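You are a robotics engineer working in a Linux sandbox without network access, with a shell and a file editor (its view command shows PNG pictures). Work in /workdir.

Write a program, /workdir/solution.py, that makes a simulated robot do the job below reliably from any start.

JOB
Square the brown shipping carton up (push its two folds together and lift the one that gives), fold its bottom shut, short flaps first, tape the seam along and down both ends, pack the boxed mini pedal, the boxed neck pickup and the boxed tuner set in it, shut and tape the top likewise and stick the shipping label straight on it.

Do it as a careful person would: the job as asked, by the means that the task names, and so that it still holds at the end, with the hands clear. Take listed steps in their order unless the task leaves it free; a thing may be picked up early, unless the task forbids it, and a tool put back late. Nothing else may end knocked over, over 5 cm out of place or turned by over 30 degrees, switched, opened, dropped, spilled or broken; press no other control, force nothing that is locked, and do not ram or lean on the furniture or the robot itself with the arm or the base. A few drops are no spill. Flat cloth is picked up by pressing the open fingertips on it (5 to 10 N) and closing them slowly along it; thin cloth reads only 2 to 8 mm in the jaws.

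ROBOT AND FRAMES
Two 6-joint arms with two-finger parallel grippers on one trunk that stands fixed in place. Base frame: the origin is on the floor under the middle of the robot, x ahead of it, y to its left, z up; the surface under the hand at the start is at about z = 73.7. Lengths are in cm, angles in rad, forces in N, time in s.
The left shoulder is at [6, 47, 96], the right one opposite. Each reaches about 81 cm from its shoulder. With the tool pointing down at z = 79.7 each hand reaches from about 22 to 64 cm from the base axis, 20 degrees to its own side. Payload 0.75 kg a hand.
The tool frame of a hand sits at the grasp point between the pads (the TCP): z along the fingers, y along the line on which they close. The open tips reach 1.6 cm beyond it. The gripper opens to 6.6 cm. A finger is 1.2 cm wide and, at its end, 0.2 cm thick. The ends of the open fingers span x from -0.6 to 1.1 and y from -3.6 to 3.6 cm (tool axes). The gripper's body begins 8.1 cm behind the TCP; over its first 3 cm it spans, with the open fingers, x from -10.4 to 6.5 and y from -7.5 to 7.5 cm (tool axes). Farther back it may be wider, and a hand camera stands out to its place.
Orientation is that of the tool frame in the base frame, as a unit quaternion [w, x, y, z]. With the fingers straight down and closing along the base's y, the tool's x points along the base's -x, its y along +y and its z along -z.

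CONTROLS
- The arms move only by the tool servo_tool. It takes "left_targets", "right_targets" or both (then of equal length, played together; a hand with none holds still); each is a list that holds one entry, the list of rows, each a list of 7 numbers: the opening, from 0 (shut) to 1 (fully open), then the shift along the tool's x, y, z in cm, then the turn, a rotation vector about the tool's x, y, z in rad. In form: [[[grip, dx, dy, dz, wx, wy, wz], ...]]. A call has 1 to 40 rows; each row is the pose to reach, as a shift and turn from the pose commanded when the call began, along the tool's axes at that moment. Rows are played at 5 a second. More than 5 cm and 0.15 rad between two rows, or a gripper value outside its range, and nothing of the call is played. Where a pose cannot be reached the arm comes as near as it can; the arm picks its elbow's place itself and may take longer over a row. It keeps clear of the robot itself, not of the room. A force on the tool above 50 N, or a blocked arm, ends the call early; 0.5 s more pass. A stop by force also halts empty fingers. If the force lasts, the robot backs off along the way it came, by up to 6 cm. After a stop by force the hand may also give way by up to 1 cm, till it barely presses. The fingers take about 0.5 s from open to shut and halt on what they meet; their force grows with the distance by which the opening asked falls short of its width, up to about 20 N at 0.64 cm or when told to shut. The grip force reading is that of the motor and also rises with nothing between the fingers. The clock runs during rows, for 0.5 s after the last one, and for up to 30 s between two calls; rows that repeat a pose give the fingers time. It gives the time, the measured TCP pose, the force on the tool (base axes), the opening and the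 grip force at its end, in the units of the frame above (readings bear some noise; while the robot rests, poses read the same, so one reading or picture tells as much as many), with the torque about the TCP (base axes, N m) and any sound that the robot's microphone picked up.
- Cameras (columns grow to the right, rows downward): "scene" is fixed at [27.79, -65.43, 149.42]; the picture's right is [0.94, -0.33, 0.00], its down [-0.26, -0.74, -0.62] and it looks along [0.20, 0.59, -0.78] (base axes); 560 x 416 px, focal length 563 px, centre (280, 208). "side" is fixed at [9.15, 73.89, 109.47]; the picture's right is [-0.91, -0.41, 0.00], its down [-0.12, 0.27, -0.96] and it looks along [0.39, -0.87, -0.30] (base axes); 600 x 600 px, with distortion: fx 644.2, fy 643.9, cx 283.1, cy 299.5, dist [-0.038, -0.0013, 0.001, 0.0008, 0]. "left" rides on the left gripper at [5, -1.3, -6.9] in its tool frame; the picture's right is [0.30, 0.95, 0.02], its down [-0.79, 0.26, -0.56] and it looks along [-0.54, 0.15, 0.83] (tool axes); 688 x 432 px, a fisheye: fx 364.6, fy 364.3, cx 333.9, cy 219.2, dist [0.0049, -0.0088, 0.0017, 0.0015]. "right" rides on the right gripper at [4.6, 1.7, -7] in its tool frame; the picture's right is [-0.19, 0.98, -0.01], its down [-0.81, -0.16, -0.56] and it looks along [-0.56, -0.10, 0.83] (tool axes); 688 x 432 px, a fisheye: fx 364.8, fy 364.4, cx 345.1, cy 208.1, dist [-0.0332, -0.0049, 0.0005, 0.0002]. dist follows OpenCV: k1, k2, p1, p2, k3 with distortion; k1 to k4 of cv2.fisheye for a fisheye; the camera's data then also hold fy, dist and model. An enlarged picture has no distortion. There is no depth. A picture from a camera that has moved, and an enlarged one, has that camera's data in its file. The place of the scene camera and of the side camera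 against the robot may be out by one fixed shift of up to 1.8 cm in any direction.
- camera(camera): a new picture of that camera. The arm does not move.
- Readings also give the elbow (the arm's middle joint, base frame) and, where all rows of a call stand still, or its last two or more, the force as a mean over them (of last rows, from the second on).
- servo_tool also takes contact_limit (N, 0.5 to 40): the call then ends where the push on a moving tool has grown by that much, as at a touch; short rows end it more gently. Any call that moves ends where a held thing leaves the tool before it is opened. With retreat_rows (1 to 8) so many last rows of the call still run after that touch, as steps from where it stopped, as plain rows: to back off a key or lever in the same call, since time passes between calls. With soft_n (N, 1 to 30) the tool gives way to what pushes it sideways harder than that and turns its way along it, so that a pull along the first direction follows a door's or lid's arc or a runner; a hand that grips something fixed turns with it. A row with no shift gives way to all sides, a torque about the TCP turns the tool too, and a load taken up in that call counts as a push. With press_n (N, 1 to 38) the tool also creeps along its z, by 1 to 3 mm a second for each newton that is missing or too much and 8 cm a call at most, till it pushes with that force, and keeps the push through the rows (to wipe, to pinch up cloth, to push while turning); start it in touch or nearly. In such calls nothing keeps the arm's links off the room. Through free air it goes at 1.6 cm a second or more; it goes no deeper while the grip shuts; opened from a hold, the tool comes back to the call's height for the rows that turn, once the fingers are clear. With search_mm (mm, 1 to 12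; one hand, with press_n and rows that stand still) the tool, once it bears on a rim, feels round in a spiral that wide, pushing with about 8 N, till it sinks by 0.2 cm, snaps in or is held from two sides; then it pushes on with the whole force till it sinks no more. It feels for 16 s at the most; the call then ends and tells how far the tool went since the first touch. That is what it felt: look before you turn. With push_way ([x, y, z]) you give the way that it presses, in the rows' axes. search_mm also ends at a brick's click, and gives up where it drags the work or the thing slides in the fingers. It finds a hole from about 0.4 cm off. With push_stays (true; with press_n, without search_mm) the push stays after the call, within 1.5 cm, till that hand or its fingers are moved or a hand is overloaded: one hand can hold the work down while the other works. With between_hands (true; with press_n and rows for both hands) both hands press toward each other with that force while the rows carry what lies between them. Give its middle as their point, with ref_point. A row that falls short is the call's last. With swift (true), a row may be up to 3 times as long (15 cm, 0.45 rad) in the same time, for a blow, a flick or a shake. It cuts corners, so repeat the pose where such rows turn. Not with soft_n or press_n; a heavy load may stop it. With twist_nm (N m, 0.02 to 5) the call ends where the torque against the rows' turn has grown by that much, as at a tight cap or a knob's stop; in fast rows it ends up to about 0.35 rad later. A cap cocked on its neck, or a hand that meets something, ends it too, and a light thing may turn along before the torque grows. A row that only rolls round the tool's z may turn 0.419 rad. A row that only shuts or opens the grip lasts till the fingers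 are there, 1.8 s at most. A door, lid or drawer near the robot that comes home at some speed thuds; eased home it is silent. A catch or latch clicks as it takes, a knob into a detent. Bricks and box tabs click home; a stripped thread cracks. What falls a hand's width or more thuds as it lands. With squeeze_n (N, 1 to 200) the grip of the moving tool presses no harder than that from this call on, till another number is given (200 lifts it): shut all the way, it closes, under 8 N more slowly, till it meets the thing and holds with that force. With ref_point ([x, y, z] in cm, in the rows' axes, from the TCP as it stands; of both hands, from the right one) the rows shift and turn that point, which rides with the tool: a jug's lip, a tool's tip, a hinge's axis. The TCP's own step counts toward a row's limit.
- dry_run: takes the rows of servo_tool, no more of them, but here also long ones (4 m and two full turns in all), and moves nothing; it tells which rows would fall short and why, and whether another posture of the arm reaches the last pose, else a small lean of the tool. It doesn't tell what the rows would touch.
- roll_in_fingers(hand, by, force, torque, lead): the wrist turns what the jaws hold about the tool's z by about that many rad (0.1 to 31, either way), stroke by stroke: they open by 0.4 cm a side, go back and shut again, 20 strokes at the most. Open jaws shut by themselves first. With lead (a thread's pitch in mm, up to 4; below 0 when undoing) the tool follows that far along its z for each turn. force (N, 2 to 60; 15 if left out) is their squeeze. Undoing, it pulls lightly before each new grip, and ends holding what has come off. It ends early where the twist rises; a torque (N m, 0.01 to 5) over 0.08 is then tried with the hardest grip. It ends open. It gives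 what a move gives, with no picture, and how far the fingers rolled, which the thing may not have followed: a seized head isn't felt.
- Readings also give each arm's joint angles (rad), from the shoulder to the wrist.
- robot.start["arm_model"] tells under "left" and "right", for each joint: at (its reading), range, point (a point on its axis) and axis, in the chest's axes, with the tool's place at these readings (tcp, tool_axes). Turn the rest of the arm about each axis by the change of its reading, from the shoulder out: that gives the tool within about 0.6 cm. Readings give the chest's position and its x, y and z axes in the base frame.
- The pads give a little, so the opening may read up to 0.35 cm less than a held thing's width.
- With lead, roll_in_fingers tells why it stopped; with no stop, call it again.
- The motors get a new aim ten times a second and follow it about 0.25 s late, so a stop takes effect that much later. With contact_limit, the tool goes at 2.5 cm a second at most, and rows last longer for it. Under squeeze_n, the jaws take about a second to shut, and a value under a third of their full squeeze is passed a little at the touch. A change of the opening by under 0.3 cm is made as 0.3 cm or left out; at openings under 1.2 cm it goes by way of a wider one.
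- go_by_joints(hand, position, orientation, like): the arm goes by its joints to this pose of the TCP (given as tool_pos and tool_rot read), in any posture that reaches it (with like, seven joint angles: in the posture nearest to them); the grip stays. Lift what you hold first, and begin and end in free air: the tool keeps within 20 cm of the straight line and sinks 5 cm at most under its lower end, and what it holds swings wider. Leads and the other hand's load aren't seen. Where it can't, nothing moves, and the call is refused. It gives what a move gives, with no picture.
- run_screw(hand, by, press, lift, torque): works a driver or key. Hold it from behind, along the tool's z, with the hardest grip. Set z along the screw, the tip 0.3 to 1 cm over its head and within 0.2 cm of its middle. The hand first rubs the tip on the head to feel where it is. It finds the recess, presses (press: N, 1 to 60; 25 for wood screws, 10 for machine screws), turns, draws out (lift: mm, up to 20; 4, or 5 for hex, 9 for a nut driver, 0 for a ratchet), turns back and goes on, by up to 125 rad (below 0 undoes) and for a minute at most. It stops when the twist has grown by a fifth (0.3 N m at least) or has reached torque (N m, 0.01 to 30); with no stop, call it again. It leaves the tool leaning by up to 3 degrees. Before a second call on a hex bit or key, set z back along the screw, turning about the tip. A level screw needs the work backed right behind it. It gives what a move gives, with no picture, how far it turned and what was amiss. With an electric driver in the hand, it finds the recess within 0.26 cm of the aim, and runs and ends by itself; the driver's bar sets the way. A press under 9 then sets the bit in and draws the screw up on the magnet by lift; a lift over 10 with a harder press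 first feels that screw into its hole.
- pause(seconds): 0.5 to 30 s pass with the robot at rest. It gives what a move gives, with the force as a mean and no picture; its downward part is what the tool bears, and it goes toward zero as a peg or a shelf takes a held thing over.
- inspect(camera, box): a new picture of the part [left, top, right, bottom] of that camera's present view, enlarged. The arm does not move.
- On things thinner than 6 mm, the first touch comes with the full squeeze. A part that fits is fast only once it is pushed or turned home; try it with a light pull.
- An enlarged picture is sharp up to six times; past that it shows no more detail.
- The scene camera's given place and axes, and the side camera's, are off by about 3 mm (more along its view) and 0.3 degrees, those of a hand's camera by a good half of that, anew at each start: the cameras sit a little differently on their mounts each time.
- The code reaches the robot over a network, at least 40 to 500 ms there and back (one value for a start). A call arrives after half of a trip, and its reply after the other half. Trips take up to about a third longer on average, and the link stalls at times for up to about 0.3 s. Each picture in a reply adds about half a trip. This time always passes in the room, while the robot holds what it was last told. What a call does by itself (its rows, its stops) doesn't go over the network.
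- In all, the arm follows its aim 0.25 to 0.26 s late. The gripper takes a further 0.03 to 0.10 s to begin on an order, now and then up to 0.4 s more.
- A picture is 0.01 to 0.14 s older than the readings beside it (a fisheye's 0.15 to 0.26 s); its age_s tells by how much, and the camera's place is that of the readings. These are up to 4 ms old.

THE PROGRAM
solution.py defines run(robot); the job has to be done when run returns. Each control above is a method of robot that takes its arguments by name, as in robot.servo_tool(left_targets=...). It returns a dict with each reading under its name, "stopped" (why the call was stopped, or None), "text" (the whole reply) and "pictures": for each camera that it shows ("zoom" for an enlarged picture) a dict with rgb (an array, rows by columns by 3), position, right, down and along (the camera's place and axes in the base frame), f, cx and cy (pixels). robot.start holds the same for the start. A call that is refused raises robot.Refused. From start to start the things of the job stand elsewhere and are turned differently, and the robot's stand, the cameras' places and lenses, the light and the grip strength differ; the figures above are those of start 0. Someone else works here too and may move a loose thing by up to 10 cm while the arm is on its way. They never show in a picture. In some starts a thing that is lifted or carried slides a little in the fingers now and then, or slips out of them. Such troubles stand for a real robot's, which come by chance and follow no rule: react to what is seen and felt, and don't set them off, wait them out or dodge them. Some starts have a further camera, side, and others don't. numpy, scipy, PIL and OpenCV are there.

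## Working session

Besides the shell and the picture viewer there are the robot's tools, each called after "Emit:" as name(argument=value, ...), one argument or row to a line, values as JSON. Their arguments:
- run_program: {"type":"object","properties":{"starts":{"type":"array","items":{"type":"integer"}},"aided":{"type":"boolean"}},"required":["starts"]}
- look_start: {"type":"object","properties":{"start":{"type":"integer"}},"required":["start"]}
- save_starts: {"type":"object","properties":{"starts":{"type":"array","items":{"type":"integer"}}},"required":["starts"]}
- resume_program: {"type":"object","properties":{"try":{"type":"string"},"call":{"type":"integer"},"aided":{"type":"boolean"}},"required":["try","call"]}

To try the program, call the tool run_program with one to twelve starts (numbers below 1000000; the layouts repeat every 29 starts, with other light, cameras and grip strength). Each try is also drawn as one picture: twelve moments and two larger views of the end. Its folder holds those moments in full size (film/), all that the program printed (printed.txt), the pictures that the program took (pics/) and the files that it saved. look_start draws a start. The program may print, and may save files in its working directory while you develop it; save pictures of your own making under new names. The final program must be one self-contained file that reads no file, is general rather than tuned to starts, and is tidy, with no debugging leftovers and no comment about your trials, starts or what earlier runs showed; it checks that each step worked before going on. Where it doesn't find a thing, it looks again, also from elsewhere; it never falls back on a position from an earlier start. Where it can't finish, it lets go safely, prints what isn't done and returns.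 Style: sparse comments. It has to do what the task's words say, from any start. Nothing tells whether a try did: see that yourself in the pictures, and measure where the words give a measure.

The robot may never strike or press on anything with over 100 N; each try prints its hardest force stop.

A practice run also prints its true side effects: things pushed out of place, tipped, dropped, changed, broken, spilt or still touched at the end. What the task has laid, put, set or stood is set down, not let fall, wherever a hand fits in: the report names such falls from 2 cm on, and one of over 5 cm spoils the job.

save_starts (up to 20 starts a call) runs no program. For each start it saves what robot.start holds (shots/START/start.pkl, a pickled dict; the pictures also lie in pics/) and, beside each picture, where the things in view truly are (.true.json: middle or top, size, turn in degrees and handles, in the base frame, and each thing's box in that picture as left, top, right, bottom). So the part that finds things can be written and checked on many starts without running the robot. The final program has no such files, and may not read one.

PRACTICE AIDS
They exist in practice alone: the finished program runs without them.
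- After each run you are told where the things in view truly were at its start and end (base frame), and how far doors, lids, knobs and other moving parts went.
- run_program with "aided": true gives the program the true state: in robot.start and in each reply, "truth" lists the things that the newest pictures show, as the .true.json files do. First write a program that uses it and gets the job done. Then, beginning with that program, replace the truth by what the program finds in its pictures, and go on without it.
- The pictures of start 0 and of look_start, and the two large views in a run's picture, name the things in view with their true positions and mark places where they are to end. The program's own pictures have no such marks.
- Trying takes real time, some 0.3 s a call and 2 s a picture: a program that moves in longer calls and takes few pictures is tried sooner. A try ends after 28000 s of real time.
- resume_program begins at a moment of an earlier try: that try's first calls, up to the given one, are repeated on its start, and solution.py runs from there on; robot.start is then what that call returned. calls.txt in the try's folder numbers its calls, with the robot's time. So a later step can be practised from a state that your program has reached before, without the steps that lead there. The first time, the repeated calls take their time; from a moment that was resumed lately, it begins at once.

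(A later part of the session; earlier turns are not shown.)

```bash
cd /workdir && ls && wc -l src/*.py dev/*.py && cat src/a_math.py src/b_robot.py
```

```text
dev
last.sh
m.png
m1.png
mk.py
out.sh
out.txt
pics
runs
shots
show.py
solution.py
src
start0
tail.sh
    89 src/a_math.py
   262 src/b_robot.py
   190 src/c_view.py
   130 src/d_see.py
   527 src/e_job.py
    24 dev/base0.py
    39 dev/cam0.py
    11 dev/e.py
    18 dev/e_full.py
    11 dev/e_pack.py
    26 dev/env.py
    18 dev/fake.py
   144 dev/hook.py
    11 dev/k1.py
    29 dev/k2.py
    19 dev/k3.py
    25 dev/k4.py
    20 dev/k5.py
    16 dev/k6.py
     6 dev/k7.py
    14 dev/k8.py
    14 dev/k9.py
    16 dev/kp.py
    25 dev/lay.py
   162 dev/lib1.py
    15 dev/mont.py
    15 dev/mosaic.py
    13 dev/rect.py
     7 dev/showd.py
    10 dev/sub.py
     6 dev/truths.py
  1912 total
"""Erects, tapes, packs, seals and labels a shipping carton. Lengths in cm, angles in rad, forces in N."""
from collections import namedtuple
from copy import copy

import cv2
import numpy as np
from scipy.ndimage import map_coordinates
from scipy.optimize import least_squares, minimize
from scipy.spatial.transform import Rotation

PI = np.pi
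rad = np.radians


def vec(*values):
    return np.array(values, float)


def norm(v):
    return np.linalg.norm(v, axis=-1)


def unit(v):
    return v / (norm(v)[..., None] + 1e-12)


def wrap(angle, period=2 * PI):
    return (angle + period / 2) % period - period / 2


def rot(w):
    return Rotation.from_rotvec(w).as_matrix()


def rotvec(R):
    return Rotation.from_matrix(R).as_rotvec()


def Rx(a):
    c, s = np.cos(a), np.sin(a)
    return np.array([[1, 0, 0], [0, c, -s], [0, s, c]])


def Ry(a):
    c, s = np.cos(a), np.sin(a)
    return np.array([[c, 0, s], [0, 1, 0], [-s, 0, c]])


def Rz(a):
    c, s = np.cos(a), np.sin(a)
    return np.array([[c, -s, 0], [s, c, 0], [0, 0, 1]])


X, Y, UP = np.eye(3)
DOWN = np.diag([-1.0, 1.0, -1.0])
TIP = vec(0, 0, 1.6)
NO_PUSH = np.zeros(3)


class Failed(Exception):
    """A step could not be done."""


class Frame(namedtuple("Frame", "p R")):
    def at(self, *local):
        return self.p + self.R @ vec(*local)

    def world(self, points):
        return self.p + points @ self.R.T

    def local(self, points):
        return (points - self.p) @ self.R

    def then(self, other):
        return Frame(self.world(other.p), self.R @ other.R)

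    def relative(self, other):
        return Frame(self.local(other.p), self.R.T @ other.R)

    @property
    def yaw(self):
        return np.arctan2(self.R[1, 0], self.R[0, 0])


def pointing(azimuth, tilt, roll=0.0):
    """A tool that points down, raised by tilt toward the azimuth and rolled about its fingers."""
    return Rz(azimuth) @ Ry(-tilt) @ DOWN @ Rz(roll)


# ---------------------------------------------------------------- arms

Goal = namedtuple("Goal", "p R grip push", defaults=(None,) * 4)


def tip_at(p, R, grip=None, push=NO_PUSH, tip=TIP):
    return Goal(p - R @ tip, R, grip, push)


def gaze(target, azimuth, tilt, distance):
    """A goal from which the hand's camera sees the target past the open fingers."""
    R = pointing(azimuth, tilt - 0.35)
    return Goal(target - R @ (vec(4.8, 0, -7) + distance * Ry(-0.35) @ UP), R, 1.0, NO_PUSH)


class Arm:
    """Kinematics of one arm, with its calibration and a model of its soft joints."""

    LOW = vec(-3.054, -1.815, 0.035, -3.054, -1.832, -3.054) + 0.02
    HIGH = vec(3.054, 1.221, 3.106, 3.054, 2.199, 3.054) - 0.02
    UPPER, FORE, HAND = vec(5.955, 0, 30), 30.0, 20.0
    FLANGE = Ry(PI / 2)
    FRICTION = vec(1.7, 11.0, 7.5, 4.0, 4.0, 3.0) * 1e-3
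    COMPLIANCE = vec(16.0, 4.2, 3.8, 8.5, 6.0, 80.0) * 1e-5
    SAG = np.array([[0, 0, 0], [49.7, 33.2, -2.5], [0, 29.6, 14.7], [0, 0, 33], [0, 0, 16], [0, 0, 0]]) * 1e-5

    def __init__(self, name):
        self.name = name
        self.side = 1 if name == "left" else -1
        self.shoulder = vec(6, 47 * self.side, 96)
        self.offset, self.shift, self.mount = np.zeros(6), np.zeros(3), np.zeros(6)
        self.way, self.bias = np.zeros(6), np.zeros(6)
        self.grip, self.push = 1.0, NO_PUSH
        self.weight, self.balance, self.contact = 0.0, np.zeros(3), TIP

    def links(self, q):
        """Joint axes, a point on each axis, and the tool pose of the uncalibrated arm."""
        upper = Rz(q[0]) @ Ry(q[1])
        fore = upper @ Ry(q[2] - PI / 2)
        rolled = fore @ Rx(q[3])
        hand = rolled @ Ry(q[4])
        elbow = self.shoulder + upper @ self.UPPER
        wrist = elbow + self.FORE * fore[:, 0]
        axes = np.array([UP, upper[:, 1], upper[:, 1], fore[:, 0], rolled[:, 1], hand[:, 0]])
        points = np.array([self.shoulder, self.shoulder, elbow, wrist, wrist, wrist])
        return axes, points, wrist + self.HAND * hand[:, 0], hand @ Rx(q[5]) @ self.FLANGE

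    def pose(self, q):
        p, R = self.links(q)[2:]
        return p + self.shift, R

    def solve(self, p, R, bend=1):
        """Joint angles for a true tool pose; bend is the sign of the wrist's pitch joint."""
        w = p - self.shift - self.HAND * R[:, 2] - self.shoulder
        upper, crank = norm(self.UPPER), np.arctan2(self.UPPER[0], self.UPPER[2])
        d = min(norm(w), upper + self.FORE - 0.1)
        q1 = np.arctan2(w[1], w[0])
        q2 = np.arctan2(norm(w[:2]), w[2]) - crank - np.arccos((upper**2 + d**2 - self.FORE**2) / (2 * upper * d))
        q3 = PI + crank - np.arccos((upper**2 + self.FORE**2 - d**2) / (2 * upper * self.FORE))
        W = (Rz(q1) @ Ry(q2 + q3 - PI / 2)).T @ R @ self.FLANGE.T
        return vec(q1, q2, q3, np.arctan2(bend * W[1, 0], -bend * W[2, 0]),
                   bend * np.arccos(np.clip(W[0, 0], -1, 1)), np.arctan2(bend * W[0, 1], bend * W[0, 2]))

    def limited(self, q):
        return np.clip(q, self.LOW + self.offset, self.HIGH + self.offset)

    def shortfall(self, p, R, bend=1):
        got_p, got_R = self.pose(self.limited(self.solve(p, R, bend)))
        return norm(got_p - p) + self.HAND * norm(rotvec(got_R.T @ R))

    def ease(self, goal, rise=0.0):
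        """How far the joints stay from their ends and from a straight wrist, at a goal and above it."""
        places = goal.p + np.linspace(0, rise, 4)[:, None] * UP
        q = np.array([self.solve(p, goal.R) for p in places])
        slack = (59.5 - norm(places - self.HAND * goal.R[:, 2] - self.shoulder)) / 10
        return min((q - self.LOW).min(), (self.HIGH - q).min(), q[:, 4].min() - 0.1, slack.min())

    def bearing(self, p):
        return np.arctan2(*(p - self.shoulder)[1::-1])

    def upright(self, p):
        """The most upright tool whose tips reach a point with ease."""
        tools = [pointing(self.bearing(p), tilt) for tilt in np.arange(0, 1.3, 0.02)]
        return next((R for R in tools if norm(p - 21.6 * R[:, 2] - self.shoulder) < 57), tools[-1])

    def read(self, reply):
        mirror = vec(-self.side, 1, 1, -self.side, 1, -self.side)
        self.reading = np.delete(reply[self.name + "_joint angles"], 2) * mirror
        self.force = vec(*reply[self.name + "_contact_force"])
        self.gap = reply[self.name + "_finger_gap"]

    def adopt(self):
        """Takes the place where the arm stands as its aim, as the controller does after a stop."""
        self.sent = self.links(self.reading)[2:]
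        self.q = self.reading + self.offset
        self.way, self.push = np.zeros(6), np.zeros(3)

    def command(self, q, push):
        """The pose to send so that the joints, despite sag and friction, come to q and push as asked."""
        self.way = np.clip(self.way + (q - self.q) / 0.002, -1, 1)
        self.q, self.push = q, push
        axes, points, p, R = self.links(q)
        levers = np.diff([points[1], points[2], points[3], p], axis=0)
        sag = (self.SAG * (axes @ np.cross(levers, UP).T)).sum(1)
        torque = (np.cross(axes, p + R @ self.contact - points) @ push
                  + np.cross(axes, p + R @ self.balance - points) @ UP * self.weight)
        aim = q - self.offset + self.bias + sag + self.FRICTION * self.way + self.COMPLIANCE * torque
        return self.links(np.clip(aim, self.LOW, self.HIGH))[2:]

    @property
    def bend(self):
        return 1 if self.q[4] >= 0 else -1

    @property
    def aim(self):
        return Goal(*self.pose(self.q), self.grip, self.push)

    @property
    def now(self):
        return Goal(*self.pose(self.reading + self.offset))

    @property
    def tip(self):
        return self.now.p + self.now.R @ TIP

    @property
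    def lag(self):
        return self.aim.p - self.now.p

    def between(self, a, b, u, swing):
        """Joint angles a fraction u of the way from goal a to goal b."""
        if swing:
            qa, qb = self.solve(a.p, a.R, self.bend), self.solve(b.p, b.R, self.bend)
            R = self.pose(qa + u * (qb - qa))[1]
        else:
            R = a.R @ rot(u * rotvec(a.R.T @ b.R))
        return self.limited(self.solve(a.p + u * (b.p - a.p), R, self.bend))

    def stride(self, qs):
        """The largest step of a joint path, as a share of what one row may do."""
        poses = [self.pose(q) for q in qs]
        turns = [norm(rotvec(a[1].T @ b[1])) for a, b in zip(poses, poses[1:])]
        return max(max(turns) / 0.125, np.abs(np.diff(qs, axis=0)).max() / 0.2)


class Body:
    """Moves both arms in the calibrated frame and takes pictures."""

    def __init__(self, robot):
        self.robot = robot
        self.left, self.right = self.arms = Arm("left"), Arm("right")
        self.scene_error = np.zeros(6)
        self.heard = ""
        self.note(robot.start)
        for arm in self.arms:
            arm.adopt()

    def note(self, reply):
        for arm in self.arms:
            arm.read(reply)
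        self.heard += " ".join(line for line in reply.get("text", "").split("\n") if line.startswith("heard"))
        return not reply.get("stopped") and "out of reach" not in reply.get("text", "")

    def jump(self, arm, q):
        """Goes by the joints, through free air; this also puts the record of the arm's aim right."""
        before = arm.q
        p, R = arm.command(q, np.zeros(3))
        x, y, z, w = Rotation.from_matrix(R).as_quat()
        like = np.insert((q - arm.offset) * vec(-arm.side, 1, 1, -arm.side, 1, -arm.side), 2, 0)
        try:
            done = self.note(self.robot.go_by_joints(hand=arm.name, position=p.tolist(),
                                                     orientation=vec(w, x, y, z).tolist(), like=like.tolist()))
        except self.robot.Refused:
            arm.q = before
            return False
        arm.sent = p, R
        if not done:
            arm.adopt()
        return done

    def sweep(self, arm, q):
        """Turns the joints evenly to q, which can take the wrist through its straight position."""
        steps = 2 + int(np.abs(q - arm.q).max() / 0.07)
        self.play({arm: [(step, arm.grip, NO_PUSH) for step in np.linspace(arm.q, q, steps)]})
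        if np.abs(arm.reading + arm.offset - q).max() > 0.4 and not self.jump(arm, q):
            arm.adopt()
            raise Failed(f"the {arm.name} wrist would not turn")

    def play(self, paths, hold=0, **options):
        """Plays equally long lists of (joint angles, grip, push), one for each moving arm."""
        rows = {arm: [(*arm.sent, arm.grip)] for arm in paths}
        for steps in zip(*paths.values()):
            ends = {arm: (rows[arm][-1], arm.command(q, push), grip) for arm, (q, grip, push) in zip(paths, steps)}
            parts = 1 + int(max(max(norm(b[0] - a[0]) / 4.9, norm(rotvec(a[1].T @ b[1])) / 0.148)
                                for a, b, _ in ends.values()))
            for arm, (a, b, grip) in ends.items():
                rows[arm] += [(a[0] + u * (b[0] - a[0]), a[1] @ rot(u * rotvec(a[1].T @ b[1])), grip)
                              for u in np.arange(1, parts + 1) / parts]
        rows = {arm: r[1:] + r[-1:] * hold for arm, r in rows.items()}
        for first in range(0, max(map(len, rows.values())), 40):
            targets = {}
            for arm, r in rows.items():
                p0, R0 = arm.sent
                chunk = r[first:first + 40]
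                targets[arm.name + "_targets"] = [[np.r_[grip, (p - p0) @ R0, rotvec(R0.T @ R)].tolist()
                                                   for p, R, grip in chunk]]
                arm.sent, arm.grip = chunk[-1][:2], chunk[-1][2]
            if not self.note(self.robot.servo_tool(**targets, **options)):
                self.recover(rows)
                return False
        return True

    def recover(self, stopped):
        """A stop makes the controller drop both arms' aims; an arm that was only pressing presses on."""
        pressing = {arm: [(arm.q, arm.grip, arm.push)] for arm in self.arms if arm not in stopped and arm.push.any()}
        for arm in self.arms:
            arm.adopt()
            self.jump(arm, arm.q)
        if pressing:
            self.play(pressing)

    def move(self, routes, speed=15.0, swing=False, hold=0, **options):
        """Leads each arm through its goals in straight lines. With swing, the wrist turns by its joints."""
        routes = {arm: [r] if isinstance(r, Goal) else r for arm, r in routes.items()}
        here = {arm: arm.aim for arm in routes}
        paths = {arm: [] for arm in routes}
        for k in range(max(map(len, routes.values()))):
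            there = {arm: Goal(*(old if new is None else new for old, new in zip(here[arm], r[min(k, len(r) - 1)])))
                     for arm, r in routes.items()}
            n = 1 + int(max(max(norm(there[a].p - here[a].p) * 5 / speed, norm(there[a].push - here[a].push) / 3)
                            for a in routes) - 1e-6)
            for _ in range(3):
                us = np.linspace(0, 1, n + 1)
                qs = {a: [a.between(here[a], there[a], u, swing) for u in us] for a in routes}
                excess = max(a.stride(qs[a]) for a in routes)
                if excess <= 1:
                    break
                n = min(int(n * excess) + 1, 80)
            for a in routes:
                paths[a] += [(q, there[a].grip, here[a].push + u * (there[a].push - here[a].push))
                             for q, u in zip(qs[a][1:], us[1:])]
            here = there
        return self.play(paths, hold, **options)

    def travel(self, goals, height):
        """Takes each arm up to the height, across and down to its goal."""
        def above(goal):
            return goal._replace(p=vec(*goal.p[:2], max(goal.p[2], height)), push=NO_PUSH)

        low = {arm: above(arm.aim) for arm in goals if arm.aim.p[2] < height - 0.5}
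        return ((not low or self.move(low))
                and self.move({arm: [above(goal), goal] for arm, goal in goals.items()}, 20.0, swing=True))

    def look(self, camera, box=None):
        """A calibrated picture from the scene camera or from an arm's camera."""
        name = getattr(camera, "name", camera)
        reply = self.robot.camera(camera=name) if box is None else self.robot.inspect(camera=name, box=box)
        view = View(reply["pictures"][name if box is None else "zoom"], None if camera == "scene" else camera)
        view.place(self.scene_error)
        return view
```

```bash
cd /workdir && cat src/c_view.py src/d_see.py
```

```text
# ---------------------------------------------------------------- pictures and calibration

class View:
    """One picture with the place and the lens of its camera."""

    TINTS = {"orange": (22, 13, 0.62), "red": (355, 15, 0.42), "blue": (215, 25, 0.3), "green": (135, 32, 0.3)}

    def __init__(self, picture, arm):
        self.rgb, self.arm, self.maps = picture["rgb"], arm, {}
        u, _, vt = np.linalg.svd(np.array([picture["right"], picture["down"], picture["along"]], float).T)
        self.told = np.array(picture["position"], float), u @ vt
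        self.focal = vec(picture["f"], picture.get("fy", picture["f"]))
        self.centre = vec(picture["cx"], picture["cy"]) - 0.5
        self.fisheye = np.array(picture["dist"], float) if picture.get("model") == "fisheye" else None
        if arm:
            self.reading, self.gap = arm.reading.copy(), arm.gap

    def place(self, scene_error):
        p, R = self.told
        error = scene_error
        if self.arm:
            told_p, told_R = self.arm.links(self.reading)[2:]
            true_p, true_R = self.arm.pose(self.reading + self.arm.offset)
            p, R, error = true_p + true_R @ told_R.T @ (p - told_p), true_R @ told_R.T @ R, self.arm.mount
        self.p, self.R = p + R @ error[:3], R @ rot(error[3:])

    def stretch(self, angle):
        k, a2 = self.fisheye, angle * angle
        return 1 + a2 * (k[0] + a2 * (k[1] + a2 * (k[2] + a2 * k[3])))

    def project(self, points):
        d = (points - self.p) @ self.R
        if self.fisheye is None:
            scale = 1 / np.maximum(d[..., 2], 1e-3)
        else:
            r = np.hypot(d[..., 0], d[..., 1]) + 1e-9
            angle = np.minimum(np.arctan2(r, d[..., 2]), 1.5)
            scale = angle * self.stretch(angle) / r
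        return d[..., :2] * scale[..., None] * self.focal + self.centre

    def rays(self, pixels):
        xy = (pixels - self.centre) / self.focal
        r = norm(xy) + 1e-9
        angle = np.arctan(r)
        if self.fisheye is not None:
            for _ in range(10):
                angle = r / self.stretch(angle)
        return np.concatenate([xy * (np.sin(angle) / r)[..., None], np.cos(angle)[..., None]], -1) @ self.R.T

    def shows(self, points):
        """Which points lie in the picture and are not behind the camera's own fingers."""
        pixels, (height, width) = self.project(points), self.rgb.shape[:2]
        inside = (pixels > 3).all(-1) & (pixels < [width - 4, height - 4]).all(-1)
        if not self.arm:
            return inside
        tool = Frame(*self.arm.pose(self.reading + self.arm.offset))
        eye, way, face = tool.local(self.p), (points - self.p) @ tool.R, vec(1, 0, 0.3)
        share = (1.6 - eye @ face) / np.minimum(way @ face, -1e-6)
        y, z = eye[1] + share * way[..., 1], eye[2] + share * way[..., 2]
        return inside & (norm(pixels - self.centre) < 340) & ((share > 1) | (z > 1.9) | (abs(y) < self.gap / 2 - 0.7))

    def sample(self, points, image=None):
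        """The picture's values at a grid of points in the room, and which of them it shows."""
        pixels = self.project(points).astype(np.float32)
        return cv2.remap(self.rgb if image is None else image, pixels, None, cv2.INTER_LINEAR), self.shows(points)

    def balanced(self):
        return cv2.GaussianBlur(np.float32(self.rgb / self.arm.white), (0, 0), 0.7)

    def only(self, tint):
        """A copy that shows just the filled outlines of what has that colour."""
        hue, saturation, value = cv2.split(cv2.cvtColor(self.balanced(), cv2.COLOR_RGB2HSV))
        if tint == "white":
            mask = (saturation < 0.16) & (value > 0.5)
        else:
            middle, spread, least = self.TINTS[tint]
            mask = (abs(wrap(hue - middle, 360)) < spread) & (saturation > least) & (value > 0.09)
        mask = cv2.morphologyEx(np.uint8(mask), cv2.MORPH_OPEN, np.ones((3, 3)))
        view = copy(self)
        view.rgb, view.maps = np.full_like(self.rgb, 100), {}
        for blob in cv2.findContours(cv2.morphologyEx(mask, cv2.MORPH_CLOSE, np.ones((9, 9))),
                                     cv2.RETR_EXTERNAL, cv2.CHAIN_APPROX_SIMPLE)[0]:
            cv2.fillConvexPoly(view.rgb, cv2.convexHull(blob), (200, 200, 200))
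        return view

    def edges(self, level):
        """For twelve directions, how much more edge there is than round about, at a level of the pyramid."""
        if not self.maps:
            image = cv2.GaussianBlur(np.log(self.rgb + np.float32(14)), (0, 0), 0.8)
            image = 2.5 * image - 1.5 * image.mean(2, keepdims=True)
            gx, gy = cv2.Sobel(image, -1, 1, 0) / 8, cv2.Sobel(image, -1, 0, 1) / 8
            cos, sin = (gx * gx - gy * gy).mean(2), 2 * (gx * gy).mean(2)
            size, across = np.hypot(cos, sin)**0.5, np.arctan2(sin, cos) / 2
            rows, columns = np.indices(size.shape, np.float32)
            beside = [cv2.remap(size, columns + s * np.cos(across), rows + s * np.sin(across), cv2.INTER_LINEAR)
                      for s in (1, -1)]
            crest = np.nonzero(size >= np.maximum(*beside))
            layers = np.zeros(size.shape + (13,), np.float32)
            off = wrap(across[crest][:, None] + PI / 2 - np.linspace(0, PI, 13), PI)
            layers[crest] = (size**2 / (size**2 + 0.03**2))[crest][:, None] * np.exp(-(off / 0.28)**2)
            for k in range(5):
                ridge = cv2.GaussianBlur(layers, (0, 0), 1.1) - cv2.blur(layers, (13, 13))
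                self.maps[k] = np.int8(np.clip(360 * 2**k * ridge, -20, 100))
                layers = cv2.pyrDown(layers)
        return self.maps[level]


def white_point(views):
    pixels = np.concatenate([view.rgb[::3, ::3].reshape(-1, 3) for view in views])
    return pixels[pixels.min(1) >= np.percentile(pixels.min(1), 99.7)].mean(0)


def level_grid(xs, ys, z):
    x, y = np.meshgrid(xs, ys, indexing="ij")
    return np.stack([x, y, np.full_like(x, z)], -1)


def matched_rays(views, z):
    """Pairs of rays from different pictures to the same feature of the bench."""
    grid = level_grid(np.arange(18, 85, 0.1), np.arange(-70, 70, 0.1), z)
    sift, found = cv2.SIFT_create(1800, contrastThreshold=0.015), []
    for view in views:
        grey, shown = view.sample(grid, cv2.cvtColor(view.rgb, cv2.COLOR_RGB2GRAY))
        keys, codes = sift.detectAndCompute(grey, shown.astype(np.uint8))
        places = grid[0, 0] + 0.1 * np.array([(k.pt[1], k.pt[0], 0) for k in keys]).reshape(-1, 3)
        found.append((places, codes, unit(places - view.p) @ view.R))
    pairs = []
    for i, (places_i, codes_i, rays_i) in enumerate(found):
        for j, (places_j, codes_j, rays_j) in enumerate(found[:i]):
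            if min(len(places_i), len(places_j)) < 10 or norm(views[i].p - views[j].p) < 4:
                continue
            good = [a for a, b in cv2.BFMatcher().knnMatch(codes_i, codes_j, 2)
                    if a.distance < 0.72 * b.distance and norm(places_i[a.queryIdx] - places_j[a.trainIdx]) < 12]
            if len(good) > 5:
                pairs += [(i, j, rays_i[m.queryIdx], rays_j[m.trainIdx]) for m in good[::1 + len(good) // 80]]
    if len(pairs) < 200:
        raise Failed("the cameras could not be calibrated")
    return [np.array(column) for column in zip(*pairs)]


def calibrate(body, views, z):
    """Bundle adjustment: finds the arms' joint offsets and the cameras' true places."""
    first, second, rays_a, rays_b = matched_rays(views, z)
    arm_spread = [0.012, 0.008, 0.008, 0.05, 0.04, 0.04] + [0.8] * 3 + [0.12] * 3 + [0.002] * 3
    spread = np.r_[arm_spread * 2, [1.0] * 3, [0.004] * 3, ([0.04] * 3 + [0.002] * 3) * len(views)]

    def cameras(x):
        for arm, e in zip(body.arms, x[:30].reshape(2, 15)):
            arm.q = arm.q + e[:6] - arm.offset
            arm.offset, arm.shift, arm.mount = e[:6], e[6:9], e[9:]
        body.scene_error = x[30:36]
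        for view, e in zip(views, x[36:].reshape(-1, 6)):
            view.place(body.scene_error)
            if view.arm:
                view.p, view.R = view.p + e[:3], rot(e[3:]) @ view.R
        return np.array([v.p for v in views]), np.array([v.R for v in views])

    def misses(a, b, base):
        return (np.cross(a, b) * base).sum(1) / np.hypot(norm(np.cross(a, base)), norm(np.cross(b, base))) / 0.002

    def tool_errors():
        usual = [arm.solve(vec(40, 12 * arm.side, 85), DOWN) for arm in body.arms]
        return sum(arm.pose(q)[0] - arm.links(q - arm.offset)[2] for arm, q in zip(body.arms, usual)) / 0.2

    x, index = np.zeros(len(spread)), np.arange(len(first))[:, None]
    for turn in range(18):
        ps, Rs = cameras(x)
        anchor = tool_errors()
        chain, anchor_slope = np.eye(6 * len(views), len(x), 36), np.zeros((3, len(x)))
        chain[np.repeat([v.arm is None for v in views], 6)] = 0
        for k in range(36):
            moved_p, moved_R = cameras(x + 1e-5 * np.eye(len(x))[k])
            chain[:, k] = np.c_[moved_p - ps, rotvec(moved_R @ Rs.transpose(0, 2, 1))].ravel() / 1e-5
            anchor_slope[:, k] = (tool_errors() - anchor) / 1e-5
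        a, b = np.einsum("nij,nj->ni", Rs[first], rays_a), np.einsum("nij,nj->ni", Rs[second], rays_b)
        base = ps[first] - ps[second]
        miss, slope = misses(a, b, base), np.zeros((len(a), len(views), 6))
        for k, e in enumerate(1e-5 * np.eye(3)):
            shifted = misses(a, b, base + e) - miss
            slope[index, np.c_[first, second], k] = np.c_[shifted, -shifted]
            slope[index, np.c_[first, second], k + 3] = np.c_[misses(a + np.cross(e, a), b, base) - miss,
                                                              misses(a, b + np.cross(e, b), base) - miss]
        slope = slope.reshape(len(a), -1) @ chain / 1e-5
        weight = (1 + (miss / max(1.5, 30 * 0.7**turn))**2)**-2
        x = x - np.linalg.solve((slope.T * weight) @ slope + anchor_slope.T @ anchor_slope + np.diag(spread**-2.0),
                                slope.T @ (weight * miss) + anchor_slope.T @ anchor + x / spread**2)
    cameras(x)
    return np.mean(np.abs(miss) < 1.5)


# ---------------------------------------------------------------- shapes and how they are found

LONG, SHORT, WALL, FLAP, BOARD = 24.0, 17.0, 10.1, 8.55, 0.36
END, SIDE = LONG / 2 + BOARD, SHORT / 2 + BOARD
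BOXES = {"mini pedal": vec(10.8, 5.5, 4.2), "neck pickup": vec(10.0, 5.2, 3.6), "tuner set": vec(11.2, 5.0, 3.8)}
BOX_TINTS = {"mini pedal": "orange", "neck pickup": "blue", "tuner set": "green"}
LABEL, FEEDER = vec(11.4, 7.6, 0), vec(11.8, 12, 7.5)
ROLLER, ROLLER_RADIUS, HANDLE = vec(14.1, -5, 0), 1.25, vec(-5.2, -1.75, -1.0)


class Shape(namedtuple("Shape", "lines panels")):
    """Edges, each with its two ends, and the parallelograms that can hide them, each with its four corners."""

    def placed(self, frame):
        return Shape(frame.world(self.lines), frame.world(self.panels))

    def points(self, slide=0.0):
        shares = (np.arange(10) + 0.5 + slide)[:, None, None] / 10
        return (self.lines[:, 0] + shares * (self.lines[:, 1] - self.lines[:, 0])).reshape(-1, 3)

    def hides(self, points, eye):
        corner, a, b = self.panels[:, 0], self.panels[:, 1] - self.panels[:, 0], self.panels[:, 3] - self.panels[:, 0]
        axes = np.linalg.inv(np.stack([a, b, np.cross(a, b)], 1))
        start, end = (eye - corner)[:, None] @ axes, (points + 0.4 * unit(eye - points) - corner[:, None]) @ axes
        share = start[..., 2:] / (start[..., 2:] - end[..., 2:] + 1e-12)
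        crossing = np.concatenate([(start + share * (end - start))[..., :2], share], -1)
        return ((crossing > 0) & (crossing < 1)).all(-1).any(0)


def ring(corners):
    return np.stack([corners, np.roll(corners, -1, -2)], -2).reshape(-1, 2, 3)


def panelled(*panels):
    return Shape(ring(np.array(panels, float)), np.array(panels, float))


def rectangle(x0, x1, y0, y1, z=0.0):
    return np.array([(x1, y0, z), (x1, y1, z), (x0, y1, z), (x0, y0, z)], float)


def circle(x, y, z, radius, sides=14):
    return np.array([vec(x, y, z) + Rz(a) @ X * radius * (1 + 3.3 / sides**2) for a in np.arange(sides) * 2 * PI / sides])


def box_shape(size):
    foot, top = (rectangle(-0.5, 0.5, -0.5, 0.5, z) * size for z in (-0.5, 0.5))
    return panelled(foot, top, *[(a, b, c, d) for (a, b), (d, c) in zip(ring(foot), ring(top))])


def carton_shape(rim, skew, flaps):
    """Walls up to the rim, and flaps folded in by so many degrees: the far, the left, the near and the right one."""
    foot = rectangle(0.08 - END, END - 0.08, 0.08 - SIDE, SIDE - 0.08)
    foot = foot * (1, np.cos(skew), 0) + np.outer(foot[:, 1], X) * np.sin(skew)
    panels = []
    for (a, b), hinge, angle in zip(ring(foot), (rim - BOARD, rim) * 2, rad(flaps)):
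        c, d, along = b + hinge * UP, a + hinge * UP, unit(b - a)
        flap = FLAP * (np.cos(angle) * UP + np.sin(angle) * np.cross(UP, along))
        panels += [(a, b, c, d), (d + 0.3 * along, c - 0.3 * along, c - 0.3 * along + flap, d + 0.3 * along + flap)]
    return panelled(*panels)


FLAT_SHAPE = panelled(rectangle(-13.6, 13.6, -29.2, 12.2, 0.6))
LABEL_SHAPE = panelled(rectangle(-0.5, 0.5, -0.5, 0.5) * LABEL)


def matcher(views, shape, blur):
    """A function that tells how well the shape's points, moved a little, lie on edges in the pictures."""
    points, ahead, terms = shape.points(), shape.points(0.1), []
    for view in views:
        seen = view.shows(points) & ~shape.hides(points, view.p)
        if seen.any():
            along = 10 * (view.project(ahead[seen]) - view.project(points[seen]))
            level = int(np.clip(np.log2(blur * view.focal[0] / norm(points[seen] - view.p).mean()), 0, 4))
            terms.append((view, seen, level, np.arctan2(along[:, 1], along[:, 0]) % PI * 12 / PI, norm(along)))
    total = 100 * (60 + sum(term[-1].sum() for term in terms))

    def score(moved):
        gathered = np.zeros(moved.shape[:-2])
        for view, seen, level, direction, length in terms:
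            pixels = view.project(moved[..., seen, :]) / 2**level
            where = np.broadcast_arrays(pixels[..., 1], pixels[..., 0], direction)
            gathered = gathered + map_coordinates(view.edges(level), where, float, order=1) @ length
        return gathered / total

    return score


def support(views, shape, blur=0.2):
    return matcher(views, shape, blur)(shape.points())


def refine(views, model, start, spread, blurs=(0.8, 0.4, 0.2, 0.1)):
    """Moves the model's values, each of which may be out by about its spread, till its edges fit best."""
    x = np.zeros(len(start))
    for blur in blurs:
        score = matcher(views, model(start + x * spread), blur)
        x = blur * minimize(lambda u: 0.003 * blur**2 * u @ u - score(model(start + blur * u * spread).points()),
                            x / blur, method="L-BFGS-B", bounds=[(u - 2.5, u + 2.5) for u in x / blur],
                            options={"eps": 0.03, "maxiter": 12, "maxls": 5, "ftol": 1e-4}).x
    return start + x * spread


def locate(views, model, starts, spread, reach):
    """Slides the model by its first two values from each start; gives the best fit and its support."""
    steps = np.arange(-reach, reach + 0.1, 0.8)
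    shifts, found = level_grid(steps, steps, 0.0).reshape(-1, 3)[:, :2], []
    for start in starts:
        shape, slides = model(start), np.eye(len(start))[:2]
        ways = np.array([model(start + slide).lines[0, 0] - shape.lines[0, 0] for slide in slides])
        scores = matcher(views, shape, 0.9)(shape.points() + (shifts @ ways)[:, None])
        found.append((scores.max(), start + shifts[scores.argmax()] @ slides))
    found.sort(key=lambda entry: -entry[0])
    fits = [refine(views, model, values, vec(*spread)) for _, values in found[:3]]
    return max(((values, support(views, model(values))) for values in fits), key=lambda fit: fit[1])


def patches(views, z, size, count=3):
    """Where, at a height, most of the one-colour pictures show that colour."""
    grid = level_grid(np.arange(16, 82, 0.5), np.arange(-70, 62, 0.5), z)
    samples = [view.sample(grid, view.rgb[..., 0]) for view in views]
    votes = sum((image > 150) & shown for image, shown in samples) / (1.0 + sum(shown for _, shown in samples))
    votes = cv2.GaussianBlur(votes, (0, 0), size) - cv2.GaussianBlur(votes, (0, 0), 3 * size)
    places = []
    while len(places) < count and votes.max() > 0.08:
        places.append(grid[np.unravel_index(votes.argmax(), votes.shape)])
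        votes[norm(grid - places[-1]) < 7] = 0
    return places
```

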